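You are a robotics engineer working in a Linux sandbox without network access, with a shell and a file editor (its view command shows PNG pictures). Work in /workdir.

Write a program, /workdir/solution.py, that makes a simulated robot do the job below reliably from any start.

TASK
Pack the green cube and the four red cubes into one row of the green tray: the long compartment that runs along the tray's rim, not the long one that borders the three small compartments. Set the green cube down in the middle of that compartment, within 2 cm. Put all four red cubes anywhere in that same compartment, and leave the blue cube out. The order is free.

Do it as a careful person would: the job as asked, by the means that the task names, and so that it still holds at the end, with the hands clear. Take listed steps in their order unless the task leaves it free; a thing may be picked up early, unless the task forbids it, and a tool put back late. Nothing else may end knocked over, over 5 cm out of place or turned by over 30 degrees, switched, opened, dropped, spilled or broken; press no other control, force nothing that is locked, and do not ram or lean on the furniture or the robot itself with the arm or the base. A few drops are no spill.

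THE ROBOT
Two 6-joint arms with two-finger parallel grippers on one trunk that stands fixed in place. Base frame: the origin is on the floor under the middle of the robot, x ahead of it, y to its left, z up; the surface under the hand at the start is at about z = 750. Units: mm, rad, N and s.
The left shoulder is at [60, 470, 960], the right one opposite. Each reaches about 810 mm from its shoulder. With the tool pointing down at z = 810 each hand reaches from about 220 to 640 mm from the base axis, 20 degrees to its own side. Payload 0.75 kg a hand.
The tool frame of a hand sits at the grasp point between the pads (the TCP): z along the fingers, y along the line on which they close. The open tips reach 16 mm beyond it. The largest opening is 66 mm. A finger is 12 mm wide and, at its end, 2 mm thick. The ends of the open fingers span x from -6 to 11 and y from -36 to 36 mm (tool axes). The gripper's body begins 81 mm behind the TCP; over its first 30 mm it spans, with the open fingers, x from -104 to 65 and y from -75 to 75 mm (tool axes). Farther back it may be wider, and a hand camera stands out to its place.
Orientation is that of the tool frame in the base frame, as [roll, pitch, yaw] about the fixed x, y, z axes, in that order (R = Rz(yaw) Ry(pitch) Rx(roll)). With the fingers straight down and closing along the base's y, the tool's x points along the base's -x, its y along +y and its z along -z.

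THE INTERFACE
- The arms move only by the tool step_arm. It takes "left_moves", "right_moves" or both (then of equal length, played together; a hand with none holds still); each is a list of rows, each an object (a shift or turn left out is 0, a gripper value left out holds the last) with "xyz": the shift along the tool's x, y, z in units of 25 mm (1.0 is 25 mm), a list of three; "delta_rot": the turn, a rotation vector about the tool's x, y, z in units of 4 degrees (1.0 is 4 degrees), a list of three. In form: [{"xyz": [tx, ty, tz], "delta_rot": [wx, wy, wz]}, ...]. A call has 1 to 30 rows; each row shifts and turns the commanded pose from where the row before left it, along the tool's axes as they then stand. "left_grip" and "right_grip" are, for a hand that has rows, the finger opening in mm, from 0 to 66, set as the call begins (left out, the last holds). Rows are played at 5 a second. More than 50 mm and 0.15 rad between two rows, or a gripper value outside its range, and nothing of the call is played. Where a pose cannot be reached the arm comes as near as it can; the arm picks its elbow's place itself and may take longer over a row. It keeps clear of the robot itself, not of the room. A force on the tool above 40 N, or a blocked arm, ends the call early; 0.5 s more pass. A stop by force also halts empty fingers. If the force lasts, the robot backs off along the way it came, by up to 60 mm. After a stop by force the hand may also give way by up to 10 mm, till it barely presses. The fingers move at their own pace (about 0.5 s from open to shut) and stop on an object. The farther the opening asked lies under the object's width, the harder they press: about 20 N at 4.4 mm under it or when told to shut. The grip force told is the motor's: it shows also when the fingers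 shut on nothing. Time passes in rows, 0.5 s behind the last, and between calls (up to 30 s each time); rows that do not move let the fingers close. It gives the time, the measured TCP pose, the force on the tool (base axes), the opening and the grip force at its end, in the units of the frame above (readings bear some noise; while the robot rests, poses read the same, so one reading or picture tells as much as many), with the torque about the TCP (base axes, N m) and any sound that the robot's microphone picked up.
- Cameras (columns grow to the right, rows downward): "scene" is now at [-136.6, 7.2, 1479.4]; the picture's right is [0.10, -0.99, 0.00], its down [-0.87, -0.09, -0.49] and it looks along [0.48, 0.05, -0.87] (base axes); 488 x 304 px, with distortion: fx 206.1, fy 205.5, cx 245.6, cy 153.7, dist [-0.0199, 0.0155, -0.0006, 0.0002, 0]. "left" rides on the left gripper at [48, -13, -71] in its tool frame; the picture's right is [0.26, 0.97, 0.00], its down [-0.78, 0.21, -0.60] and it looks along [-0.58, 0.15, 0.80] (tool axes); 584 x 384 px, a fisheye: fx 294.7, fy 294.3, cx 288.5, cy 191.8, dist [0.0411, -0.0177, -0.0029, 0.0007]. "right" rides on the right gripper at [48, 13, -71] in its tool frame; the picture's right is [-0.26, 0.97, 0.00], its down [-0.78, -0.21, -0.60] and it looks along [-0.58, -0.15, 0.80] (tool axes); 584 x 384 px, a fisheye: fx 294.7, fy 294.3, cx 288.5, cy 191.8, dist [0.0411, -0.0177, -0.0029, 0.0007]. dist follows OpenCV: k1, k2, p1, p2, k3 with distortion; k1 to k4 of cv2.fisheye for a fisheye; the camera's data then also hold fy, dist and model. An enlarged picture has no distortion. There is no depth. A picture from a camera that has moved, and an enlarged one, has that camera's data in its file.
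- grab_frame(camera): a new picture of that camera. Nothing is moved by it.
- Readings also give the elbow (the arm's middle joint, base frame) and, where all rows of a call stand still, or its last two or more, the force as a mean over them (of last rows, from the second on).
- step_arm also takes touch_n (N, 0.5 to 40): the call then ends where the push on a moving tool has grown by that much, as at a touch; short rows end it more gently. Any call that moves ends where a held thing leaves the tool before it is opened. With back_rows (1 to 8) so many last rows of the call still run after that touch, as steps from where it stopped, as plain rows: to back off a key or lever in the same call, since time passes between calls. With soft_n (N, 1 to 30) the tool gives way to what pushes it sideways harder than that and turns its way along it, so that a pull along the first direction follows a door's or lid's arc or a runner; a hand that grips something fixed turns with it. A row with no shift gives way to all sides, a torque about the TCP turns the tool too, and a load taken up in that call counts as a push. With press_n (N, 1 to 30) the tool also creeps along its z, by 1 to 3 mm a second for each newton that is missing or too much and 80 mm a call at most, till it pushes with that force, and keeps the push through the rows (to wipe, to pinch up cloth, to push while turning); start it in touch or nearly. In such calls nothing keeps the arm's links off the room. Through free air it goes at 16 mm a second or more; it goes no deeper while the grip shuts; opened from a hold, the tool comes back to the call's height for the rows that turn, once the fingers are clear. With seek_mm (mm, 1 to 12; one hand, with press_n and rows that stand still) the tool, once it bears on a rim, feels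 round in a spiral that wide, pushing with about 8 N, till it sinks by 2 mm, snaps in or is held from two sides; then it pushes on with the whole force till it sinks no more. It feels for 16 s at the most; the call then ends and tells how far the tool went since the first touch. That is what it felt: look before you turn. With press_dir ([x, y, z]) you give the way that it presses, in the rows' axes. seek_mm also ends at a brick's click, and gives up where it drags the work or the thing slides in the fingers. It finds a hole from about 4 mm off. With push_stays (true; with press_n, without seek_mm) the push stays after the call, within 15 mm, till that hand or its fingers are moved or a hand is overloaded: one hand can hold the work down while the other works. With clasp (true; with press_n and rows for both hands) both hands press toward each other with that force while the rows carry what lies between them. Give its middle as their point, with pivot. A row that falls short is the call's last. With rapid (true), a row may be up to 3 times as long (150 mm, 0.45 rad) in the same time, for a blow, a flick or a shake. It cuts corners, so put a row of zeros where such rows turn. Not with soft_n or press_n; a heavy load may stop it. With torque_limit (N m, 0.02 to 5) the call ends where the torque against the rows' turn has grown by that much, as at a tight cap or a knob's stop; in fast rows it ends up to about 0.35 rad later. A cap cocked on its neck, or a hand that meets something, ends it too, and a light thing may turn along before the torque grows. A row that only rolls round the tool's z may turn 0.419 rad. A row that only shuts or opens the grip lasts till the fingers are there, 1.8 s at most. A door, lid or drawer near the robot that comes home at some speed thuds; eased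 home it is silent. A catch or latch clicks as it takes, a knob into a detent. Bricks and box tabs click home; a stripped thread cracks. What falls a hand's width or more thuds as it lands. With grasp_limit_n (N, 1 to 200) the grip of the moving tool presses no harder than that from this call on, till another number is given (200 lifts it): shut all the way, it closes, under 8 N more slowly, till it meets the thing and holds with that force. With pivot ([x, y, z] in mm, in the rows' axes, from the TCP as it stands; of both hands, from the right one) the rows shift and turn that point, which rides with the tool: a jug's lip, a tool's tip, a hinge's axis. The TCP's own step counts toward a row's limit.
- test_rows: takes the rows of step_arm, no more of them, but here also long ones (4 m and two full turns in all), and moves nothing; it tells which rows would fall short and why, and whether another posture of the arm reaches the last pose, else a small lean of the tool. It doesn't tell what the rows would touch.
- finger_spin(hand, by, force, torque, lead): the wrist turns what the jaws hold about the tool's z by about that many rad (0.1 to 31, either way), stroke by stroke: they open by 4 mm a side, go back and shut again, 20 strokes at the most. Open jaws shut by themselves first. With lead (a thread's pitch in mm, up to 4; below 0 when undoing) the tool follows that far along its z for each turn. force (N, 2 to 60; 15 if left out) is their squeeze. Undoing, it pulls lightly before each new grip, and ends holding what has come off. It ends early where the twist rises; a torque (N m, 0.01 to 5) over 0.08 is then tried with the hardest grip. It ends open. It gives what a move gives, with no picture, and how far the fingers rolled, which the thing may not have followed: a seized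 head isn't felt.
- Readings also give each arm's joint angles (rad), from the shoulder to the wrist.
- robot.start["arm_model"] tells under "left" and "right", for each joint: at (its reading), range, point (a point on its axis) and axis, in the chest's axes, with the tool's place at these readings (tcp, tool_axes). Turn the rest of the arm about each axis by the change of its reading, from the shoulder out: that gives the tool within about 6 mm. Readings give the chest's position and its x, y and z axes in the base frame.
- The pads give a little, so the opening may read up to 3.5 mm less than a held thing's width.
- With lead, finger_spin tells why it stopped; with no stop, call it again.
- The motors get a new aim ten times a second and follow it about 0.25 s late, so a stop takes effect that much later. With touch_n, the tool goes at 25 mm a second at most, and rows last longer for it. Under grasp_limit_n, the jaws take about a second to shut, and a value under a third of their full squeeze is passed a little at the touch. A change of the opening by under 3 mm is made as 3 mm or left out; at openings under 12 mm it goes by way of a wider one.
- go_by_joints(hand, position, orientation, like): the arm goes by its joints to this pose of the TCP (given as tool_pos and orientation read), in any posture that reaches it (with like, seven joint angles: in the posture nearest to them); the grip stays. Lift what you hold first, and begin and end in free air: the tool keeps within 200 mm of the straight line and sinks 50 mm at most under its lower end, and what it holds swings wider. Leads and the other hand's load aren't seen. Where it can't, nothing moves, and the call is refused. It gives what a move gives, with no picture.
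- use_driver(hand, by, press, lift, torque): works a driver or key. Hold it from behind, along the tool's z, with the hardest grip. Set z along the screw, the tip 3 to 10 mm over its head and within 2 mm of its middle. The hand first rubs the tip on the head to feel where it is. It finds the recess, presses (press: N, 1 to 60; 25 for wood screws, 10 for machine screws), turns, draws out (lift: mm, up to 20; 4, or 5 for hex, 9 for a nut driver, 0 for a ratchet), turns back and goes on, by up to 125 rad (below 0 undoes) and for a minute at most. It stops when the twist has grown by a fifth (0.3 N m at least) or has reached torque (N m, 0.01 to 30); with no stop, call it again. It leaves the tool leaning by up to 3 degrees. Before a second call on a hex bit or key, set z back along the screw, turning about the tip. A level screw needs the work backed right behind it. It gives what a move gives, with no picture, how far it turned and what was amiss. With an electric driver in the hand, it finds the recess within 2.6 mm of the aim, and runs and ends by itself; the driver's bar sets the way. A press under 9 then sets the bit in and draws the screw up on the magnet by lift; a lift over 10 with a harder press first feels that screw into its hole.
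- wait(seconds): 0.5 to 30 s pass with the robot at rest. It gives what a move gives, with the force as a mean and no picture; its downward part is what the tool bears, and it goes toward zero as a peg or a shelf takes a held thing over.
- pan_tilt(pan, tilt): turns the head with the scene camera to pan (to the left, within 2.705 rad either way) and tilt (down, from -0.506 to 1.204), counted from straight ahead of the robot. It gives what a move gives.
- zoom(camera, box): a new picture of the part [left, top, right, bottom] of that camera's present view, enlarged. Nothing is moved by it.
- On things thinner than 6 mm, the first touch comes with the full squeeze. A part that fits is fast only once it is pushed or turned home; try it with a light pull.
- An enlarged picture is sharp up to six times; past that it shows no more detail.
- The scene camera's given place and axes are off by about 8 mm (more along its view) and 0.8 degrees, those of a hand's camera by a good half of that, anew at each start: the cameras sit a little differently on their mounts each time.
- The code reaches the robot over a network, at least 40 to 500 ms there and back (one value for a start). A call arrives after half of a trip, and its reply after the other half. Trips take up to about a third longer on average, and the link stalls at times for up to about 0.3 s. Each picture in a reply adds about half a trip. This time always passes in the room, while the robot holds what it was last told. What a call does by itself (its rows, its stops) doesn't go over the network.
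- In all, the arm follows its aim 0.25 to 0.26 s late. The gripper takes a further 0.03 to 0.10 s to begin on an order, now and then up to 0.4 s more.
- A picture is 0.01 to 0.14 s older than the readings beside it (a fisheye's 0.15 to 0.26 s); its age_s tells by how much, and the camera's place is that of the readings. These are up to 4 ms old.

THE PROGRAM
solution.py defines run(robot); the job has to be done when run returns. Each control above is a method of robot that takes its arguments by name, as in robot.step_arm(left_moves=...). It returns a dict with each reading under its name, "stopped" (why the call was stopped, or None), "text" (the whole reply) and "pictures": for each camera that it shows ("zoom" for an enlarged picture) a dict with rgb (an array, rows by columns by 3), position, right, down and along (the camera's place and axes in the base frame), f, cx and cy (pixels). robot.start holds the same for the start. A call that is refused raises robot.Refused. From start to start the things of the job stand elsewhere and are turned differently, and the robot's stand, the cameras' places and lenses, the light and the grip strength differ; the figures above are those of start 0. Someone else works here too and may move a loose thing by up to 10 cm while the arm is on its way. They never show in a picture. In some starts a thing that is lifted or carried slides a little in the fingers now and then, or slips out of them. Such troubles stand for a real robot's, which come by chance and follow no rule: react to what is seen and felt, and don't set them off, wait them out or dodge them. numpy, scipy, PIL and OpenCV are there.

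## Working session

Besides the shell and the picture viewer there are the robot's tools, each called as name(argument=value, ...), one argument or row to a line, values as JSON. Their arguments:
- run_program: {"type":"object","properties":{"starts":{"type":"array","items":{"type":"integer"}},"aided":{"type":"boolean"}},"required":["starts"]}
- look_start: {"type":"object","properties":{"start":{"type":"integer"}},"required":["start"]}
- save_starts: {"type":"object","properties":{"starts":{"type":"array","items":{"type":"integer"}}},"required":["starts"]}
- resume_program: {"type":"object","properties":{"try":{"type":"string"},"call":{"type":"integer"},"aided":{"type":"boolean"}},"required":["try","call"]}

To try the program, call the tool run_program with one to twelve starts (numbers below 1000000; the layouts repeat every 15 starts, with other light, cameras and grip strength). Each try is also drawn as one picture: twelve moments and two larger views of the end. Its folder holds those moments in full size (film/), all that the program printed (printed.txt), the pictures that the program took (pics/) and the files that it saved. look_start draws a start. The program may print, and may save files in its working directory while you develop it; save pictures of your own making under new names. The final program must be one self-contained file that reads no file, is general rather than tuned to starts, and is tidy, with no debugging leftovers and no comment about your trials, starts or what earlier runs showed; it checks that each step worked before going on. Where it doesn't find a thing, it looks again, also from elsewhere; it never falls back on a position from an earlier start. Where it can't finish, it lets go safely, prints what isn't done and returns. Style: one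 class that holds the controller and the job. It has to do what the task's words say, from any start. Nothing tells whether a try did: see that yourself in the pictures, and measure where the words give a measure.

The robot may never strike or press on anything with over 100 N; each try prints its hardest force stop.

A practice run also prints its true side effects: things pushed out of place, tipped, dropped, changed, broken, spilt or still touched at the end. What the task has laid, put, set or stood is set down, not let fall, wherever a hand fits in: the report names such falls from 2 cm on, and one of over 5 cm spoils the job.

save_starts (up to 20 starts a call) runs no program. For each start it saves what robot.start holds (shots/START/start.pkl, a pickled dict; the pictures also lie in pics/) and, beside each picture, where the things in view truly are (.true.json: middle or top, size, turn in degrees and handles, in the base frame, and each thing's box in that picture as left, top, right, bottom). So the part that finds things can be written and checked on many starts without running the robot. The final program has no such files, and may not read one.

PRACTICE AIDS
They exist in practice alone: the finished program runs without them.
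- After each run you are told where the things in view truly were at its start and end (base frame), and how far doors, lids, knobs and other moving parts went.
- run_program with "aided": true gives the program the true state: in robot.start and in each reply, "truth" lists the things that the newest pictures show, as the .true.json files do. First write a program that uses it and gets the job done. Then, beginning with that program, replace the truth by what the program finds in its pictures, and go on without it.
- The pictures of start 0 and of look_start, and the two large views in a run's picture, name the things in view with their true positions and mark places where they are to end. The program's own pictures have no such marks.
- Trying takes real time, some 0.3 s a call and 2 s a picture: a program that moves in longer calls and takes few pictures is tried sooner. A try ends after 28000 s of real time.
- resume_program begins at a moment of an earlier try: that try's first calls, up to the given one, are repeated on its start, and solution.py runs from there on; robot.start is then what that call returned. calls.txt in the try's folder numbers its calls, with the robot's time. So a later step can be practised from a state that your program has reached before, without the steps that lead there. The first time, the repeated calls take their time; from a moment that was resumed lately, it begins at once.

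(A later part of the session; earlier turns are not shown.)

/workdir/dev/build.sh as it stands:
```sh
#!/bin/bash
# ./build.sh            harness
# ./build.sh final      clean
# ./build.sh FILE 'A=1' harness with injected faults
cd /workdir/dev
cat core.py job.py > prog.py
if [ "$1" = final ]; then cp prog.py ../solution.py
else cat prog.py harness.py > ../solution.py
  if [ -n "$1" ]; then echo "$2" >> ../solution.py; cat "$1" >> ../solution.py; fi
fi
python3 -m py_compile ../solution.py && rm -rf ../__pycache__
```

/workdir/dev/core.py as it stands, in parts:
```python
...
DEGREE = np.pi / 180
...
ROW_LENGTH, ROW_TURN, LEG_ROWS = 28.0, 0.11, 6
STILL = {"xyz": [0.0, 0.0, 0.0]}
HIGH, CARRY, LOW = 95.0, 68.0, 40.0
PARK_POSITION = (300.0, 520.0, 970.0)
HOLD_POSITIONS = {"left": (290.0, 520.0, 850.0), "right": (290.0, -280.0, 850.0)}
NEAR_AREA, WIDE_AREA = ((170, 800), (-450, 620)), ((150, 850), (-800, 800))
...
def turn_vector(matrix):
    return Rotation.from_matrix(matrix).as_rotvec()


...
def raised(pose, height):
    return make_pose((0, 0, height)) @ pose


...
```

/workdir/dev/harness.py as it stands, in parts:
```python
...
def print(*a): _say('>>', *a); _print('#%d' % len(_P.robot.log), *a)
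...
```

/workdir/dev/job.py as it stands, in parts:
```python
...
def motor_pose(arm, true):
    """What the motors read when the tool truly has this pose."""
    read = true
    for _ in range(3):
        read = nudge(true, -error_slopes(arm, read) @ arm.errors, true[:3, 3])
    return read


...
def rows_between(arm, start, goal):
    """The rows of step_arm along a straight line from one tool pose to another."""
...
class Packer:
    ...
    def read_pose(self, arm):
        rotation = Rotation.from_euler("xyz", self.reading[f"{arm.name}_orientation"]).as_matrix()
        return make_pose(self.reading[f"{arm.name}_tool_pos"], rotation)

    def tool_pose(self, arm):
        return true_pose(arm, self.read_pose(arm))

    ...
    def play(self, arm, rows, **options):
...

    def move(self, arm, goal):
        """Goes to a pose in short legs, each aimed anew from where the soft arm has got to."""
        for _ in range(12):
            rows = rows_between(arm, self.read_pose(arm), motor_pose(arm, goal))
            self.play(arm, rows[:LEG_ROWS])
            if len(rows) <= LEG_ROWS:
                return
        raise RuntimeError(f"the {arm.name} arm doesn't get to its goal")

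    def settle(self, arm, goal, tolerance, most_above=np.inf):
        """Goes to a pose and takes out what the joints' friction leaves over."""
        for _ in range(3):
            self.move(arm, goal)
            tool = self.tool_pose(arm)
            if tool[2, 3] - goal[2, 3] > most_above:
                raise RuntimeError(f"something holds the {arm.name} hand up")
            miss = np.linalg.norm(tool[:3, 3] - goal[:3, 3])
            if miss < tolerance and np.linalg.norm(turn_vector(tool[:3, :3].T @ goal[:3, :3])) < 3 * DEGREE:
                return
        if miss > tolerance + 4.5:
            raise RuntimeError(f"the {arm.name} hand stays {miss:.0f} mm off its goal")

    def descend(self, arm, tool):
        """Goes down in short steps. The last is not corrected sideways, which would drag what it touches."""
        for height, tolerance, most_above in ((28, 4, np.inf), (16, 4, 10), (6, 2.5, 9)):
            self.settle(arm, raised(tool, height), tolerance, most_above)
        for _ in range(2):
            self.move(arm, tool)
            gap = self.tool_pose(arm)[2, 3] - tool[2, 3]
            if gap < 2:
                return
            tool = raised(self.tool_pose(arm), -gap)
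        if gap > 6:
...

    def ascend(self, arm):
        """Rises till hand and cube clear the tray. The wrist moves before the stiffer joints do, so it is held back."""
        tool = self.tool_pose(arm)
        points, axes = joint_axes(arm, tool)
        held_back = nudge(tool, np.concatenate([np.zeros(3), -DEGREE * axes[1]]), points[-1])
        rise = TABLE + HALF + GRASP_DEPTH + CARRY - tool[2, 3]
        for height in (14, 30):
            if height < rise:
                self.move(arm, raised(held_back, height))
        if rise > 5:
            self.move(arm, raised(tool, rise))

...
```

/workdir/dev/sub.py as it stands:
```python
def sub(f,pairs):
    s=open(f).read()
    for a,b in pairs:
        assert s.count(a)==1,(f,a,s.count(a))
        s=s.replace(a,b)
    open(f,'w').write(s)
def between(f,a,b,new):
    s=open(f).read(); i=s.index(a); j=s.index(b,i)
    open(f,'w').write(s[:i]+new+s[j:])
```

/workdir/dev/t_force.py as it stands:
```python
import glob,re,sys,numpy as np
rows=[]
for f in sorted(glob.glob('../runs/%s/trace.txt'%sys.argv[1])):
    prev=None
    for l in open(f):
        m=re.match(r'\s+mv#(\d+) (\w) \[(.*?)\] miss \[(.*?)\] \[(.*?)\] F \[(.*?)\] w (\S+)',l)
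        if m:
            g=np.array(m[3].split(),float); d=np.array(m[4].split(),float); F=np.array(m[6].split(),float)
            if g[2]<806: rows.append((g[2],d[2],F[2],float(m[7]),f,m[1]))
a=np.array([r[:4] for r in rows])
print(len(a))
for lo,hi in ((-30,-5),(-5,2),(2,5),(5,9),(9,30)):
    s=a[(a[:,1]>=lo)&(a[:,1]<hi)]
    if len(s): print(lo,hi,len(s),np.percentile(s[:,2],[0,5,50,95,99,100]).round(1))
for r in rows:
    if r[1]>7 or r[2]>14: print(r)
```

```bash
cd /workdir/dev && python3 t_force.py '00[7-9]_*' | tail -30; python3 t_force.py '0[12]*' | tail -40;  python3 t_desc.py '00[7-9]_*' | head -20
```

```text
3222
-30 -5 768 [-12.5  -9.8  -5.8  -2.1  -0.8   4.9]
-5 2 2058 [-11.3   2.3   5.1   7.2   9.   13.5]
2 5 362 [ 0.8  3.6  5.2 10.6 14.9 23.9]
5 9 31 [-2.   1.7  5.   5.8  6.   6.1]
9 30 3 [-3.7 -3.5 -1.7  2.4  2.8  2.9]
(np.float64(794.7), np.float64(10.0), np.float64(-3.7), 65.5, '../runs/007_start5/trace.txt', '102')
(np.float64(794.7), np.float64(10.9), np.float64(-1.7), 65.5, '../runs/007_start5/trace.txt', '103')
(np.float64(794.7), np.float64(10.2), np.float64(2.9), 65.5, '../runs/007_start5/trace.txt', '104')
(np.float64(778.7), np.float64(2.7), np.float64(19.2), 29.2, '../runs/007_start7/trace.txt', '244')
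(np.float64(778.7), np.float64(2.2), np.float64(18.9), 29.2, '../runs/007_start7/trace.txt', '245')
(np.float64(795.2), np.float64(7.2), np.float64(3.7), 29.0, '../runs/008_start19/trace.txt', '79')
(np.float64(777.4), np.float64(4.4), np.float64(16.6), 29.0, '../runs/008_start23/trace.txt', '121')
(np.float64(777.4), np.float64(4.1), np.float64(23.9), 29.0, '../runs/008_start23/trace.txt', '122')
(np.float64(794.9), np.float64(7.6), np.float64(4.7), 29.0, '../runs/008_start23/trace.txt', '371')
-5 2 1934 [-12.1   2.1   4.9   6.9   8.9  14.1]
2 5 384 [ 0.5  3.3  5.1  9.5 14.6 28.8]
5 9 65 [-0.9  3.7  5.6 17.9 23.2 25.4]
9 30 14 [-0.8  0.1 22.  33.3 34.6 34.9]
(np.float64(773.3), np.float64(5.6), np.float64(14.2), 29.0, '../runs/010_start0/trace.txt', '228')
(np.float64(793.4), np.float64(7.3), np.float64(3.9), 65.7, '../runs/010_start3/trace.txt', '174')
(np.float64(792.6), np.float64(10.1), np.float64(3.4), 66.0, '../runs/012_start3/trace.txt', '92')
(np.float64(804.3), np.float64(7.1), np.float64(18.3), 39.8, '../runs/014_start11/trace.txt', '74')
(np.float64(804.3), np.float64(6.5), np.float64(20.2), 39.9, '../runs/014_start11/trace.txt', '75')
(np.float64(786.6), np.float64(13.9), np.float64(20.1), 65.5, '../runs/019_start13/trace.txt', '441')
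(np.float64(786.6), np.float64(12.8), np.float64(26.2), 65.3, '../runs/019_start13/trace.txt', '442')
(np.float64(786.6), np.float64(12.4), np.float64(32.5), 65.1, '../runs/019_start13/trace.txt', '443')
(np.float64(778.2), np.float64(8.4), np.float64(13.2), 37.3, '../runs/019_start13/trace.txt', '469')
(np.float64(778.2), np.float64(8.3), np.float64(22.0), 37.6, '../runs/019_start13/trace.txt', '470')
(np.float64(796.6), np.float64(4.6), np.float64(15.6), 65.6, '../runs/019_start13/trace.txt', '503')
(np.float64(786.6), np.float64(12.8), np.float64(23.4), 65.6, '../runs/019_start13/trace.txt', '504')
(np.float64(786.6), np.float64(10.1), np.float64(29.2), 65.6, '../runs/019_start13/trace.txt', '505')
(np.float64(786.6), np.float64(9.9), np.float64(34.9), 65.2, '../runs/019_start13/trace.txt', '506')
(np.float64(784.1), np.float64(10.6), np.float64(12.3), 55.7, '../runs/019_start13/trace.txt', '538')
(np.float64(784.1), np.float64(10.4), np.float64(17.2), 55.5, '../runs/019_start13/trace.txt', '539')
(np.float64(784.1), np.float64(9.5), np.float64(24.0), 55.5, '../runs/019_start13/trace.txt', '540')
(np.float64(778.8), np.float64(3.8), np.float64(14.8), 42.6, '../runs/019_start13/trace.txt', '575')
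(np.float64(776.8), np.float64(-0.1), np.float64(14.1), 28.9, '../runs/020_start12/trace.txt', '281')
(np.float64(804.6), np.float64(7.2), np.float64(6.2), 65.7, '../runs/020_start4/trace.txt', '60')
(np.float64(791.0), np.float64(8.0), np.float64(-0.9), 66.0, '../runs/021_start3/trace.txt', '37')
(np.float64(791.0), np.float64(7.2), np.float64(4.3), 66.0, '../runs/021_start3/trace.txt', '38')
(np.float64(778.2), np.float64(4.3), np.float64(14.5), 28.8, '../runs/021_start4/trace.txt', '92')
(np.float64(778.2), np.float64(3.9), np.float64(19.2), 28.8, '../runs/021_start4/trace.txt', '93')
(np.float64(772.2), np.float64(9.7), np.float64(26.0), 28.8, '../runs/021_start4/trace.txt', '94')
(np.float64(772.2), np.float64(2.2), np.float64(28.8), 29.1, '../runs/021_start4/trace.txt', '95')
(np.float64(788.2), np.float64(8.9), np.float64(4.2), 28.9, '../runs/021_start7/trace.txt', '456')
(np.float64(781.0), np.float64(2.4), np.float64(14.1), 66.0, '../runs/022_start3/trace.txt', '335')
(np.float64(781.0), np.float64(2.2), np.float64(14.4), 66.0, '../runs/022_start3/trace.txt', '336')
(np.float64(775.0), np.float64(8.3), np.float64(16.1), 66.0, '../runs/022_start3/trace.txt', '337')
(np.float64(775.0), np.float64(8.0), np.float64(25.4), 66.0, '../runs/022_start3/trace.txt', '338')
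(np.float64(790.8), np.float64(12.0), np.float64(0.6), 66.0, '../runs/023_start4/trace.txt', '21')
(np.float64(791.7), np.float64(7.7), np.float64(5.3), 65.9, '../runs/023_start5/trace.txt', '118')
(np.float64(790.1), np.float64(7.2), np.float64(7.6), 65.9, '../runs/023_start5/trace.txt', '196')
(np.float64(780.1), np.float64(15.9), np.float64(20.6), 65.1, '../runs/023_start5/trace.txt', '199')
(np.float64(791.8), np.float64(12.9), np.float64(-0.8), 65.9, '../runs/023_start5/trace.txt', '314')
(28, 2) 4 miss pct [-5.8 -5.8 -4.8 -1.8 -1.6 -1.5] Fz [-1.7  0.1  3.7  3.8] ('009_start1003', 'mv#233')
(28, 1) 90 miss pct [-5.2 -3.6 -0.6  0.8  1.6  2.3] Fz [1.8 4.  6.1 6.3] ('009_start1003', 'mv#232')
(28, 0) 338 miss pct [-6.1 -1.4  0.8  4.5  5.5  7. ] Fz [3.2 5.2 6.9 7.2] ('008_start23', 'mv#222')
(16, 1) 48 miss pct [-3.4 -3.1 -0.8  0.9  1.8  2.1] Fz [1.9 4.  6.1 6.2] ('008_start23', 'mv#325')
(16, 0) 338 miss pct [-5.  -2.3  0.3  4.   5.4  7.6] Fz [2.2 5.3 7.1 7.5] ('008_start23', 'mv#371')
(6, 2) 41 miss pct [-4.7 -3.9 -2.5 -0.7  0.4  0.9] Fz [-1.4  2.3  5.4  5.6] ('009_start7078', 'mv#40')
(6, 1) 101 miss pct [-4.2 -3.4 -1.9  0.2  1.7  3.8] Fz [0.9 3.8 6.1 6.2] ('009_start7078', 'mv#39')
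(6, 0) 338 miss pct [-5.  -3.4 -0.3  2.4  4.7  5. ] Fz [2.6 5.2 7.  7.4] ('009_start8091', 'mv#35')
(0, 1) 70 miss pct [-1.9 -0.6  1.2  3.8  4.1  4.2] Fz [ 2.5  5.7 16.9 23.9] ('008_start21', 'mv#159')
(0, 0) 338 miss pct [-4.2 -2.   0.5  3.7  4.6  5.3] Fz [-0.9  5.4 10.9 16.6] ('009_start9102', 'mv#178')
8 3944 [(0.0, 'b', 0, 8, '008_start15', 'fit#114'), (0.0, 'b', 0, 10, '009_start1003', 'fit#33'), (0.0, 'b', 0, 18, '007_start13', 'fit#272'), (0.0, 'b', 0, 21, '008_start25', 'fit#58'), (0.0, 'b', 0, 22, '009_start1003', 'fit#228'), (0.0, 'b', 0, 27, '009_start1003', 'fit#230')]
15 3434 [(0.0, 'b', 0, 18, '007_start13', 'fit#272'), (0.0, 'b', 0, 21, '008_start25', 'fit#58'), (0.0, 'b', 0, 22, '009_start1003', 'fit#228'), (0.0, 'b', 0, 27, '009_start1003', 'fit#230'), (0.0, 'b', 0, 28, '008_start25', 'fit#56'), (0.0, 'b', 0, 40, '009_start5053', 'fit#230')]
25 2489 [(0.0, 'b', 0, 27, '009_start1003', 'fit#230'), (0.0, 'b', 0, 28, '008_start25', 'fit#56'), (0.0, 'b', 0, 40, '009_start5053', 'fit#230'), (0.0, 'b', 0, 40, '009_start7078', 'fit#277'), (0.02564102564102564, 'b', 1, 39, '008_start25', 'fit#136'), (0.038461538461538464, 'b', 1, 26, '008_start25', 'fit#298')]
```

```bash
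cd /workdir/dev && cat > t_force2.py <<'EOF'
import glob,re,sys,numpy as np
rows=[]
for f in sorted(sum([glob.glob('../runs/%s/trace.txt'%a) for a in sys.argv[1:]],[])):
    for l in open(f):
        m=re.match(r'\s+mv#(\d+) (\w) \[(.*?)\] miss \[(.*?)\] \[(.*?)\] F \[(.*?)\] w (\S+)',l)
        if m:
            g=np.array(m[3].split(),float); d=np.array(m[4].split(),float); F=np.array(m[6].split(),float)
            rows.append((float(g[2]),float(d[2]),float(F[2]),float(m[7]),f[8:-10],m[1]))
print(len(rows))
for r in rows:
    if r[1]>4 and r[2]>8.5: print(r)
EOF
python3 t_force2.py '00[7-9]_*'; echo; python3 t_force2.py '0[12]*' 
```

```text
5649
(777.4, 4.4, 16.6, 29.0, '008_start23', '121')
(777.4, 4.1, 23.9, 29.0, '008_start23', '122')

6390
(773.3, 5.9, 10.4, 29.0, '010_start0', '227')
(773.3, 5.6, 14.2, 29.0, '010_start0', '228')
(804.3, 7.1, 18.3, 39.8, '014_start11', '74')
(804.3, 6.5, 20.2, 39.9, '014_start11', '75')
(786.6, 13.9, 20.1, 65.5, '019_start13', '441')
(786.6, 12.8, 26.2, 65.3, '019_start13', '442')
(786.6, 12.4, 32.5, 65.1, '019_start13', '443')
(784.2, 5.5, 10.1, 37.8, '019_start13', '466')
(778.2, 8.4, 13.2, 37.3, '019_start13', '469')
(778.2, 8.3, 22.0, 37.6, '019_start13', '470')
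(796.6, 5.2, 9.9, 65.8, '019_start13', '501')
(796.6, 5.1, 13.1, 65.6, '019_start13', '502')
(796.6, 4.6, 15.6, 65.6, '019_start13', '503')
(786.6, 12.8, 23.4, 65.6, '019_start13', '504')
(786.6, 10.1, 29.2, 65.6, '019_start13', '505')
(786.6, 9.9, 34.9, 65.2, '019_start13', '506')
(784.1, 10.6, 12.3, 55.7, '019_start13', '538')
(784.1, 10.4, 17.2, 55.5, '019_start13', '539')
(784.1, 9.5, 24.0, 55.5, '019_start13', '540')
(778.8, 6.3, 11.5, 42.5, '019_start13', '574')
(786.7, 4.8, 9.1, 42.6, '019_start6', '310')
(778.2, 4.9, 9.8, 28.8, '021_start4', '91')
(778.2, 4.3, 14.5, 28.8, '021_start4', '92')
(772.2, 9.7, 26.0, 28.8, '021_start4', '94')
(775.0, 8.3, 16.1, 66.0, '022_start3', '337')
(775.0, 8.0, 25.4, 66.0, '022_start3', '338')
(790.1, 6.4, 11.0, 65.5, '023_start5', '197')
(790.1, 6.4, 10.0, 65.9, '023_start5', '198')
(780.1, 15.9, 20.6, 65.1, '023_start5', '199')
```

```bash
cd /workdir/dev && cp core.py core_v5.py && cp job.py job_v5.py && python3 - <<'EOF'
from sub import *
between('job.py','    def move(self, arm, goal):','    def ascend(self, arm):','''    def move(self, arm, goal):
        """Goes to a pose in short legs, each aimed anew from where the soft arm has got to. Returns the gap in z."""
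        for _ in range(12):
            rows = rows_between(arm, self.read_pose(arm), motor_pose(arm, goal))
            self.play(arm, rows[:LEG_ROWS])
            if len(rows) <= LEG_ROWS:
                gap = self.tool_pose(arm)[2, 3] - goal[2, 3]
                if gap > MOST_GAP and self.reading[f"{arm.name}_wrist_force"][2] > JOINT_FRICTION:
                    raise RuntimeError(f"something holds the {arm.name} hand up")
                return gap
        raise RuntimeError(f"the {arm.name} arm doesn't get to its goal")

    def settle(self, arm, goal, tolerance):
        """Goes to a pose and takes out what the joints' friction leaves over."""
        for _ in range(3):
            self.move(arm, goal)
            tool = self.tool_pose(arm)
            miss = np.linalg.norm(tool[:3, 3] - goal[:3, 3])
            if miss < tolerance and np.linalg.norm(turn_vector(tool[:3, :3].T @ goal[:3, :3])) < 3 * DEGREE:
                return
        if miss > tolerance + 4.5:
            raise RuntimeError(f"the {arm.name} hand stays {miss:.0f} mm off its goal")

    def descend(self, arm, tool):
        """Goes down in short steps. The last is not corrected sideways, which would drag what it touches."""
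        for height, tolerance in ((28, 4), (16, 4), (6, 2.5)):
            self.settle(arm, raised(tool, height), tolerance)
        gap = self.move(arm, tool)
        if gap > 2 and self.move(arm, raised(self.tool_pose(arm), -gap)) > MOST_GAP:
            raise RuntimeError(f"the {arm.name} hand doesn't get down")

''')
sub('core.py',[('HIGH, CARRY, LOW = 95.0, 68.0, 40.0\n','HIGH, CARRY, LOW = 95.0, 68.0, 40.0\nMOST_GAP, JOINT_FRICTION = 6.0, 11.0\n')])
EOF
grep -n "def move" -A45 job.py | head -60; cat sub.py; awk 'length>120{print FILENAME": "FNR}' core.py job.py; ./build.sh fault_misc.py "$(cat /tmp/keys.txt)"
```

```text
227:    def move(self, arm, goal):
228-        """Goes to a pose in short legs, each aimed anew from where the soft arm has got to. Returns the gap in z."""
229-        for _ in range(12):
230-            rows = rows_between(arm, self.read_pose(arm), motor_pose(arm, goal))
231-            self.play(arm, rows[:LEG_ROWS])
232-            if len(rows) <= LEG_ROWS:
233-                gap = self.tool_pose(arm)[2, 3] - goal[2, 3]
234-                if gap > MOST_GAP and self.reading[f"{arm.name}_wrist_force"][2] > JOINT_FRICTION:
235-                    raise RuntimeError(f"something holds the {arm.name} hand up")
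236-                return gap
237-        raise RuntimeError(f"the {arm.name} arm doesn't get to its goal")
238-
239-    def settle(self, arm, goal, tolerance):
240-        """Goes to a pose and takes out what the joints' friction leaves over."""
241-        for _ in range(3):
242-            self.move(arm, goal)
243-            tool = self.tool_pose(arm)
244-            miss = np.linalg.norm(tool[:3, 3] - goal[:3, 3])
245-            if miss < tolerance and np.linalg.norm(turn_vector(tool[:3, :3].T @ goal[:3, :3])) < 3 * DEGREE:
246-                return
247-        if miss > tolerance + 4.5:
248-            raise RuntimeError(f"the {arm.name} hand stays {miss:.0f} mm off its goal")
249-
250-    def descend(self, arm, tool):
251-        """Goes down in short steps. The last is not corrected sideways, which would drag what it touches."""
252-        for height, tolerance in ((28, 4), (16, 4), (6, 2.5)):
253-            self.settle(arm, raised(tool, height), tolerance)
254-        gap = self.move(arm, tool)
255-        if gap > 2 and self.move(arm, raised(self.tool_pose(arm), -gap)) > MOST_GAP:
256-            raise RuntimeError(f"the {arm.name} hand doesn't get down")
257-
258-    def ascend(self, arm):
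259-        """Rises till hand and cube clear the tray. The wrist moves before the stiffer joints do, so it is held back."""
260-        tool = self.tool_pose(arm)
261-        points, axes = joint_axes(arm, tool)
262-        held_back = nudge(tool, np.concatenate([np.zeros(3), -DEGREE * axes[1]]), points[-1])
263-        rise = TABLE + HALF + GRASP_DEPTH + CARRY - tool[2, 3]
264-        for height in (14, 30):
265-            if height < rise:
266-                self.move(arm, raised(held_back, height))
267-        if rise > 5:
268-            self.move(arm, raised(tool, rise))
269-
270-    def park(self, arm):
271-        """Takes the arm out of the head camera's view. A held cube stays low and over the table."""
272-        if not arm.parked:
--
483:    def moves(self, cubes, way, leans):
484-        for cube in cubes:
485-            others = without(self.cubes, cube)
486-            grasps = self.stances([(cube.pose, 0)], way, others, itertools.product(self.arms, leans))
487-            move = self.plan(cube.kind, others, grasps, may_wait=cube.pose[2, 3] > TABLE + HALF + 2)
488-            yield Record(cube=cube, **vars(move))
489-
490-    def choose(self):
491-        """The next move. Cubes that lie on others go first; one that takes two slots may be moved to make room."""
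492-        cubes = misplaced(self.tray, self.cubes)
493-        on_top = [cube for cube in cubes if perched(self.tray, cube)]
494-        in_the_way = [cube for cube in self.cubes if cubes and cube.kind == "red" and takes_two_slots(self.tray, cube)]
495-        for choice in ((on_top, SKEW_GRASP, LEANS), (cubes + in_the_way, GRASP, LEANS),
def sub(f,pairs):
    s=open(f).read()
    for a,b in pairs:
        assert s.count(a)==1,(f,a,s.count(a))
        s=s.replace(a,b)
    open(f,'w').write(s)
def between(f,a,b,new):
    s=open(f).read(); i=s.index(a); j=s.index(b,i)
    open(f,'w').write(s[:i]+new+s[j:])
```

run_program(
  starts=[3,7],
  aided=true,
)

```text
start 3: the program ran to its end; ended at 486 s after 350 calls; force stops 0; side effects: none; picture: runs/024_start3/film.png
truly, at the start (base frame, mm): cube middle [239.0, 62.0, 765.0], turned 110.0 degrees; tray's long outer compartment top [515.0, 413.0, 754.0], turned -12.0 degrees; cube middle [476.0, 107.0, 765.0], turned -96.0 degrees; cube middle [474.0, 68.0, 765.0], turned -90.0 degrees; cube middle [474.0, 29.0, 765.0], turned -88.0 degrees; cube middle [476.0, -10.0, 765.0], turned -87.0 degrees; compartment tray middle [498.0, 338.0, 767.0], turned -12.0 degrees; read key middle [558.0, 562.0, 776.0], slid to -0.0 (shut 0.0, open 2.0); cube middle [620.0, 57.0, 765.0], turned -90.0 degrees; colour reader middle [580.0, 580.0, 765.0], turned -90.0 degrees; barrel plug middle [700.0, -118.0, 755.0], turned 108.0 degrees
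truly, at the end (base frame, mm): cube middle [516.0, 412.0, 769.0], turned -12.0 degrees; tray's long outer compartment top [515.0, 413.0, 754.0], turned -13.0 degrees; cube middle [564.0, 407.0, 769.0], turned 77.0 degrees; cube middle [461.0, 419.0, 769.0], turned -103.0 degrees; cube middle [414.0, 435.0, 769.0], turned -103.0 degrees; cube middle [476.0, -10.0, 765.0], turned -87.0 degrees; read key middle [558.0, 562.0, 776.0], slid to -0.0 (shut 0.0, open 2.0); compartment tray middle [498.0, 338.0, 767.0], turned -13.0 degrees; colour reader middle [580.0, 580.0, 765.0], turned -90.0 degrees; sorting board middle [510.0, 810.0, 758.0], turned -90.0 degrees
truly, parts that move: read key slides from 0 (shut) to 2 (open) mm: -0 at the start, -0 to -0 on the way, -0 at the end; turntable key slides from 0 (shut) to 2 (open) mm: -0 at the start, -0 to -0 on the way, -0 at the end; turntable plate turns from 0 (shut) to 360 (open) degrees: 0 at the start, 0 to 0 on the way, 0 at the end
#19 Setback: the cube is not where it was
#115 Setback: the cube is not where it was
#129 Setback: the cube is not where it was
#235 Setback: the cube is not where it was
#248 Setback: the cube is not where it was
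#270 Setback: the cube is not where it was
#294 Setback: the cube is not where it was
#319 Setback: the cube is not where it was
#342 Setback: the cube is not where it was
#350 Not done: a red cube is not in its place

start 7: the program ran to its end; ended at 940 s after 799 calls; force stops 0; side effects: none; picture: runs/024_start7/film.png
truly, at the start (base frame, mm): cube middle [294.0, -41.0, 765.0], turned 48.0 degrees; tray's long outer compartment top [410.0, 122.0, 754.0], turned 170.0 degrees; cube middle [479.0, 19.0, 765.0], turned -96.0 degrees; cube middle [477.0, -19.0, 765.0], turned -90.0 degrees; cube middle [477.0, -58.0, 765.0], turned -88.0 degrees; cube middle [480.0, -97.0, 765.0], turned -87.0 degrees; compartment tray middle [424.0, 198.0, 767.0], turned 170.0 degrees
truly, at the end (base frame, mm): cube middle [412.0, 123.0, 769.0], turned -11.0 degrees; tray's long outer compartment top [410.0, 122.0, 754.0], turned 170.0 degrees; cube middle [465.0, 114.0, 769.0], turned -101.0 degrees; cube middle [358.0, 126.0, 769.0], turned -96.0 degrees; cube middle [309.0, 145.0, 769.0], turned -100.0 degrees; cube middle [480.0, -97.0, 765.0], turned -87.0 degrees; read key middle [508.0, 562.0, 776.0], slid to -0.0 (shut 0.0, open 2.0); colour reader middle [530.0, 580.0, 765.0], turned -90.0 degrees; compartment tray middle [424.0, 198.0, 767.0], turned 170.0 degrees; sorting board middle [460.0, 810.0, 758.0], turned -90.0 degrees
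truly, parts that move: read key slides from 0 (shut) to 2 (open) mm: -0 at the start, -0 to -0 on the way, -0 at the end; turntable key slides from 0 (shut) to 2 (open) mm: -0 at the start, -0 to -0 on the way, -0 at the end
#447 Setback: no cube that is left can be moved
#506 Setback: no cube that is left can be moved
#565 Setback: no cube that is left can be moved
#624 Setback: no cube that is left can be moved
#683 Setback: no cube that is left can be moved
#742 Setback: no cube that is left can be moved
#799 Not done: a red cube was not found
```

```bash
cd /workdir && grep -v "mv#\|grip#\|load" runs/024_start3/trace.txt | cut -c1-220 | sed -n '/#235/,$p' | head -60; echo; grep -v "grip#\|load" runs/024_start7/trace.txt | cut -c1-200 | awk '/SURVEY#447/{exit} {print}' | tail -32
```

```text
      fit#235 tray [0. 0. 0.] [0. 0. 0.] t0/0 g0/0 r0/42 r0/0 r0/0 r0/0 b0/0
>> Setback: the cube is not where it was
SURVEY#244 t=325 tray [501.3 336.4] -12.6 gT[ 1.1 76. ] r[369.7 -72.7] rT[-103.2   76.8] rT[49.5 81.9] rT[-53.7  71.1] b[624.  55.]
  PICK red right@[369.7 -72.7] hd92 lean12 bank0 d471 op66.0/0 w30 c0.1
      fit#244 fingers [-6.  -2.5 -6.7] [-0.  -0.1  0.1] f67/68
      fit#248 tray [  2.4 -10.9  -2.5] [-3.3 -1.6  4.9] t81/91 g18/18 r0/42 r18/18 r18/18 r18/18 b0/0
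>> Setback: the cube is not where it was
      fit#258 tray [1.3 0.4 1.7] [ 2.9 -1.4 -3.7] t136/136 g35/42 r0/0 r32/32 r29/31 r42/42 b0/0
      fit#263 tray [  6.  -10.6  -2.6] [-2.5 -1.6  4.6] t34/35 g0/0 r0/42 r0/0 r0/0 r0/0 b25/25
SURVEY#266 t=359 tray [501.4 336.5] -12.5 gT[ 1.4 76.2] r[369.9 -72.5] rT[-102.3   77. ] rT[50.2 82. ] rT[-53.1  71.1] b[624.3  55.1]
  PICK red right@[369.9 -72.5] hd2 lean12 bank0 d477 op66.0/0 w30 c0.6
      fit#270 tray [-2.9 -0.5  6.9] [-4.1 -1.8  3.4] t12/12 g0/0 r0/28 r0/0 r0/0 r0/0 b41/41
>> Setback: the cube is not where it was
      fit#280 tray [1.5 0.8 1.9] [ 2.9 -1.4 -3.8] t136/137 g35/42 r0/0 r32/32 r29/30 r42/42 b0/0
      fit#285 tray [  5.6 -10.1  -0.9] [-2.7 -1.5  4.6] t33/33 g0/0 r0/42 r0/0 r0/0 r0/0 b26/26
SURVEY#288 t=392 tray [501.2 336.5] -12.5 gT[ 1.6 76.1] r[369.7 -72.5] rT[-102.3   77.1] rT[50.1 82. ] rT[-53.1  71.2] b[624.1  55.1]
  PICK red right@[369.7 -72.5] hd-178 lean0 bank0 d504 op66.0/0 w30 c1.4
      fit#294 tray [ 0.6 -0.1  0.1] [ 0.  -0.1 -0. ] t0/5 g0/0 r0/21 r0/0 r0/0 r0/0 b0/0
>> Setback: the cube is not where it was
      fit#306 tray [1.5 0.8 1.9] [ 2.9 -1.4 -3.8] t137/137 g35/42 r0/0 r31/31 r29/30 r42/42 b0/0
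      fit#311 tray [ 4.1 -9.7 -0.5] [-2.8 -1.6  4.4] t32/35 g0/0 r0/42 r0/0 r0/0 r0/0 b27/27
SURVEY#314 t=433 tray [501.4 336.5] -12.5 gT[ 1.6 76.1] r[369.9 -72.6] rT[-102.4   77. ] rT[50.1 82. ] rT[-53.1  71.2] b[624.3  55. ]
  PICK red left@[369.9 -72.6] hd-88 lean24 bank10 d534 op66.0/0 w35 c7.1
      fit#319 tray [-0.1  2.1 -3.8] [0.4 0.2 0.1] t0/0 g0/0 r0/28 r0/0 r0/0 r0/0 b0/0
>> Setback: the cube is not where it was
      fit#330 tray [1.4 1.  2. ] [ 3.  -1.4 -3.8] t135/135 g35/42 r0/0 r31/31 r30/32 r42/42 b0/0
      fit#335 tray [ 3.6 -8.7 -1.6] [-2.7 -1.7  4.3] t28/30 g0/0 r0/42 r0/0 r0/0 r0/0 b25/25
SURVEY#338 t=470 tray [501.4 336.8] -12.5 gT[ 1.7 76. ] r[369.8 -72.4] rT[-102.3   76.9] rT[50.2 82. ] rT[-53.1  71.1] b[624.2  55.2]
  PICK red right@[369.8 -72.4] hd-88 lean0 bank0 d504 op66.0/0 w30 c2.3
      fit#342 tray [-0. -0.  0.] [-0.  0.  0.] t0/0 g0/0 r0/21 r0/0 r0/0 r0/0 b0/0
>> Setback: the cube is not where it was
SURVEY#350 t=485 tray [501.6 336.8] -12.6 gT[ 1.1 76. ] r[369.8 -72.4] rT[49.6 82. ] rT[-103.1   76.8] rT[-53.7  71. ] b[624.2  55.3]
>> Not done: a red cube is not in its place

      fit#374 tray [ 0.2  0.  -0.8] [ 0.1  0.  -0.2] t52/52 g40/42 r28/30 r15/15 b42/42
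        mv#375 l [373.9 144.1 827.9] miss [ 2.7 -2.  14.8] [-1.4 -1.3 -0.4] F [ 1.7 -2.2  5.7] w 29.2
        mv#376 l [373.9 144.1 827.9] miss [ 0.5  0.9 -0.1] [-0.2 -0.1  0. ] F [-1.9  1.7  2.5] w 29.2
      fit#377 red [-0.   0.   0.1] [-0.7 -0.3  0.2] r27/31
      fit#377 tray [0.3 0.  0.2] [ 0.  -0.  -0.1] t52/52 g40/42 r28/28 r18/18 b42/42
        mv#378 l [373.8 144.  810. ] miss [ 0.1 -0.   2. ] [0.3 0.2 0.4] F [ 2.2 -1.5  4.8] w 29.2
        mv#379 l [373.8 144.  798. ] miss [-1.1 -0.7  0.1] [-0.2 -0.2 -0. ] F [ 2.7 -0.2  4.7] w 29.2
        mv#380 l [373.8 144.  788. ] miss [-3.1  1.1 -1.9] [ 0.4  0.4 -0.3] F [-3.8  3.9  5.1] w 29.2
        mv#381 l [373.8 144.  788. ] miss [-1.5  0.2 -1.2] [-0.1  0.2  0. ] F [-2.3 -0.6  2.4] w 29.2
        mv#382 l [373.8 144.  782. ] miss [-0.7  0.5  1.6] [-0.1  0.3 -0. ] F [-9.7  6.3  4.9] w 29.2
        mv#384 l [375.7 142.7 798.3] miss [ -2.7   4.4 -15.5] [ 1.4  0.7 -0.2] F [ 1.1 -1.3 -8.1] w 38.5
        mv#385 l [375.7 142.7 814.3] miss [ 0.1 -0.1 -1.7] [-0.   0.1  0.1] F [-0.1  1.3 -9.2] w 38.5
        mv#386 l [373.2 144.6 843. ] miss [-0.3  0.6  0.2] [-0.1  0.  -0.1] F [-1.6 -1.  -8.8] w 38.5
        mv#389 l [300. 520. 970.] miss [-2.6 -0.7 -2.2] [-0.6  0.2  0.1] F [-2.5 -1.5 -8.2] w 38.5
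        mv#423 l [321.1 232.8 910. ] miss [4.  0.3 2.2] [ 0.2 -0.5  0.4] F [-9.6  9.4 -2. ] w 65.9
      fit#424 tray [-0.3  0.2 -0.4] [ 0.  -0.   0.1] t163/163 g39/39 r28/28 r37/42 r20/20 b27/27
        mv#425 l [321.7 292.2 910. ] miss [-0.6 -3.  -7.4] [ 0.7  1.1 -0.6] F [10.6 -9.7 -0.8] w 65.9
      fit#426 tray [ 0.1 -0.2  0.3] [ 0.   0.1 -0.1] t168/169 g40/42 r34/38 r9/11 r0/0 b15/15
        mv#427 l [235.6 374.2 910. ] miss [ 1.2 -0.4  2.9] [-0.7 -0.8 -0.1] F [ 9.4 -7.  -2.6] w 65.9
      fit#428 tray [-0.9  0.2  0.6] [0.1 0.1 0. ] t151/151 g14/14 r25/25 r0/0 r0/0 b18/18
        mv#429 l [384.5 385.3 910. ] miss [-4.5  2.   1.3] [-0.4 -0.  -0.1] F [-11.5   2.7  -1.3] w 65.9
      fit#430 tray [-0.7 -0.4  0.1] [ 0.1  0.2 -0.1] t89/89 g13/13 r0/0 r28/28 r27/27 b0/0
        mv#432 l [208.4 220.3 910. ] miss [1.  1.2 0. ] [ 0.  -0.5  0.1] F [-1.7  5.3 -4.5] w 65.9
      fit#433 tray [-0.1  0.1 -0.4] [ 0.1 -0.1 -0. ] t123/124 g32/33 r21/21 r28/28 r30/30 b14/14
        mv#435 l [410.9 187.7 910. ] miss [-0.1  1.6  0.5] [-0.3 -0.1  0. ] F [-14.4  11.3  -2.4] w 65.9
      fit#436 tray [ 0.3  0.2 -0. ] [-0.1 -0.1  0.1] t121/121 g37/37 r32/32 r40/40 r14/15 b42/42
        mv#439 l [300. 520. 970.] miss [ 0.1 -0.8  1.1] [-0.1 -0.   0.3] F [12.3  1.1  1. ] w 65.9
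        mv#441 r [ 191.6 -308.5  910. ] miss [-3.9 -4.9 -3.3] [-0.7  0.7 -0.1] F [ -5.2 -11.2  -0.3] w 65.9
      fit#442 tray [-0.  -0.4 -0.8] [-0.3  0.1 -0. ] t6/6 g0/0 r0/0 r0/0 r0/0 b0/0
        mv#444 r [ 399.3 -270.9  910. ] miss [-3.2 -4.6  0.2] [-0.1  0.4  0.1] F [-12.7  -6.4  -0.7] w 65.9
      fit#445 tray [-0.6 -0.2  0.6] [ 0.  -0.1  0.1] t2/4 g0/7 r0/4 r0/0 r0/0 b42/42
        mv#447 r [ 300. -520.  970.] miss [ 1.3 -0.7 -0.6] [ 0.5 -0.3 -0.1] F [13.9 -1.9 -0.2] w 65.9
```

```bash
cd /workdir/dev && cat t_pic.py; cat t_replay.py | head -50; grep -n "PERCH" ../runs/024_start7/trace.txt | head; grep -v "mv#\|grip#\|load" ../runs/024_start7/trace.txt | cut -c1-200 | head -40
```

```text
import sys,pickle,cv2,numpy as np
ims=[]
for a in sys.argv[1:]:
    d,n=a.split(':'); st,log=pickle.load(open('/workdir/runs/%s/log.pkl'%d,'rb'))
    p=list(log[int(n)-1][2]['pictures'].values())[0]; ims.append(cv2.resize(p['rgb'],(584,384)))
cv2.imwrite('/tmp/p.png',np.hstack(ims)[...,::-1])
import sys,glob,pickle,os,copy,io,contextlib,numpy as np
class Refused(Exception): pass
class Fake:
    Refused=Refused
    def __init__(s,start,log): s.start,s.log_,s.i=start,log,0
    def __getattr__(s,name):
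        def call(**kw):
            n,k,r=s.log_[s.i]; s.i+=1
            if n!=name: raise KeyboardInterrupt('diverged at %d'%s.i)
            if isinstance(r,str): raise Refused(r)
            return r
        return call
for d in sorted(sum([glob.glob('/workdir/runs/'+a) for a in sys.argv[1:]],[])):
    name=d.split('/')[-1]
    if os.path.exists('/tmp/looks/%s.pkl'%name): continue
    G={'__name__':'x'}; exec(open(d+'/solution.py').read(),G)
    f=Fake(*pickle.load(open(d+'/log.pkl','rb'))); dumps=[]; loc=G['_locate']
    def hook(view,things,spread,pivot):
        r=loc(view,things,spread,pivot)
        if things[0].kind=='tray':
            dumps.append(dict(call=f.i,view={k:copy.deepcopy(getattr(view,k)) for k in ('rgb','pose','focal','centre','model','dist')},masked=view.masked>0,things=[copy.deepcopy(vars(t)) for t in things],spread=spread.copy(),pivot=pivot.copy(),camera=r.camera,share=r.share,seen=r.seen,poses=r.poses))
        return r
    G['_locate']=hook
    tap=G['_Tap'](f); P=G['_P']=G['Packer'](tap)
    try: P.run()
    except KeyboardInterrupt as e: print(name,e)
    pickle.dump(dumps,open('/tmp/looks/%s.pkl'%name,'wb')); print(name,len(dumps),flush=True)
      fit#37 fingers [-0.2  5.2  2.5] [ 0.1 -0.1 -0.3] f67/68
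      fit#41 tray [12.5 -0.6 10.1] [-0.8  2.9  1.9] t44/50 g42/42 r19/24 r26/26 r31/31 b7/7
      fit#44 fingers [ 0.9 -3.   0.1] [-0.1 -0.  -0.2] f61/68
      fit#47 tray [ 9.7 17.3  1.6] [ 1.3 -0.1  0.7] t171/171 g0/0 r0/0 r0/0 r8/8 b30/30
      fit#49 tray [-0.7 -0.2 -0.3] [ 0.2 -0.1  0.1] t116/116 g0/0 r0/0 r0/0 r8/8 b0/0
      fit#51 tray [ 0.4 -1.2  0.7] [-0.  0. -0.] t94/94 g0/0 r0/0 r0/0 r0/0 b0/0
      fit#54 tray [ 0.4  2.7 -0.7] [-0.1  0.1 -0.3] t117/119 g41/41 r13/13 r10/13 r31/31 b0/0
      fit#57 tray [ 0.6  1.  -0.1] [-0.3 -0.  -0. ] t122/122 g35/35 r8/8 r0/0 r27/27 b42/42
      fit#63 tray [ 2.9 -2.4 -1.6] [ 0.1  0.6 -0.2] t7/7 g39/39 r0/0 r7/9 r0/0 b0/0
      fit#66 tray [3.4 3.1 2.2] [ 0.4 -0.   0.3] t0/4 g42/42 r0/0 r0/0 r4/4 b42/42
SURVEY#68 t=84 tray [437.  213.7] 170.9 g[309.1 -29.1] r[495.3  -2.8] r[497.8 -43. ] r[496.4  34.3] b[644.1 -12.6]
  PICK green left@[309.1 -29.1] hd-40 lean12 bank0 d518 op66.0/0 w30 c1.2
      fit#73 tray [-4.2 -0.2  0.2] [-0.4 -0.  -0.1] t55/55 g42/42 r11/11 r32/32 r4/4 b0/0
      fit#75 tray [-0.3  0.3 -1.1] [ 0. -0. -0.] t23/23 g37/37 r0/0 r37/40 r3/3 b0/0
  PUT final left@[425.  138.2] hd-99 lean12 bank0 d471 op38/0 w30 c0.1
      fit#89 green [-1.4 -0.1  1.7] [ 0.3 -0.3  0.3] g33/35
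      fit#89 tray [ 2.7  2.6 -1.3] [-0.1 -0.5  0.2] t62/62 r0/0 r7/10 r0/0 b26/26
      fit#92 green [-0.1  0.  -0.2] [ 0.2  2.1 -0. ] g34/41
      fit#92 tray [ 0.8  0.1 -0. ] [-0.1  0.1 -0.1] t52/52 r0/0 r8/10 r0/0 b16/17
      fit#141 tray [ 0.3 -0.   0.1] [0.1 0.2 0.1] t162/162 g36/36 r18/18 r20/30 r30/30 b24/24
      fit#143 tray [-0.2 -0.5  0.2] [0.1 0.1 0.1] t171/171 g36/37 r4/4 r0/0 r20/20 b19/19
      fit#145 tray [-0.9 -0.7  0.1] [ 0.2 -0.  -0.1] t127/127 g15/15 r0/0 r0/0 r8/8 b11/11
      fit#147 tray [-0.3 -1.   0.4] [0.  0.1 0.1] t86/86 g15/15 r0/0 r0/0 r0/0 b0/0
      fit#150 tray [ 0.5  0.5 -0.6] [ 0.1  0.  -0.1] t119/120 g38/38 r16/16 r11/14 r31/31 b3/3
      fit#153 tray [0.5 0.5 0.3] [-0.1 -0.   0.1] t122/122 g35/35 r8/8 r0/0 r28/28 b42/42
      fit#159 tray [-0.5 -0.3 -1.1] [-0.1  0.4 -0.1] t6/6 g0/0 r0/0 r5/5 r0/0 b0/0
      fit#162 tray [-0.   0.1  0.5] [ 0.1 -0.1  0.2] t0/3 g0/6 r0/0 r0/0 r5/5 b42/42
SURVEY#164 t=204 tray [437.  213.6] 171.0 gT[-2.2 76.4] r[495.5  -3. ] r[497.1 -42.8] r[496.7  34.4] b[643.9 -12. ]
  PICK red left@[496.7  34.4] hd-95 lean24 bank10 d538 op66.0/0 w35 c4.7
      fit#169 tray [1.2 0.2 0.1] [ 0.1 -0.4  0.2] t9/9 g0/0 r11/11 r16/23 r23/23 b42/42
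      fit#171 tray [ 0.8 -0.1 -0.8] [ 0.2 -0.  -0. ] t12/12 g0/0 r8/8 r14/21 r23/23 b40/40
  PUT final left@[478.4 129.7] hd-99 lean24 bank0 d502 op38/0 w30 c1.4
      fit#182 red [ 1.9 -0.4  1.3] [-1.   2.1  0.7] r28/32
      fit#182 tray [ 0.8  0.1 -0.5] [-0.1 -0.2  0.1] t46/46 g22/22 r0/0 r0/0 b42/42
      fit#185 red [-0.1 -0.   0.2] [ 0.  -0.1  0. ] r25/31
      fit#185 tray [-0.7  0.6  0.2] [ 0.1  0.1 -0.1] t42/44 g34/35 r0/0 r14/21 b21/21
      fit#232 tray [ 0.3 -0.1 -0.1] [-0.   0.1  0.1] t161/161 g37/37 r30/30 r20/30 r26/26 b24/24
      fit#234 tray [-0.2 -0.   0.2] [0.1 0.1 0. ] t170/170 g40/42 r16/16 r0/0 r34/38 b15/15
      fit#236 tray [-0.9 -0.4 -0.1] [0.1 0.  0. ] t127/128 g13/13 r0/0 r0/0 r25/25 b13/13
      fit#238 tray [-0.2 -0.5  0.6] [0.1 0.1 0. ] t84/85 g14/14 r0/0 r0/0 r0/0 b0/0
```

```bash
cd /workdir/dev && python3 t_pic.py 024_start7:436 024_start7:442 024_start7:445
```

```text
(no output)
```

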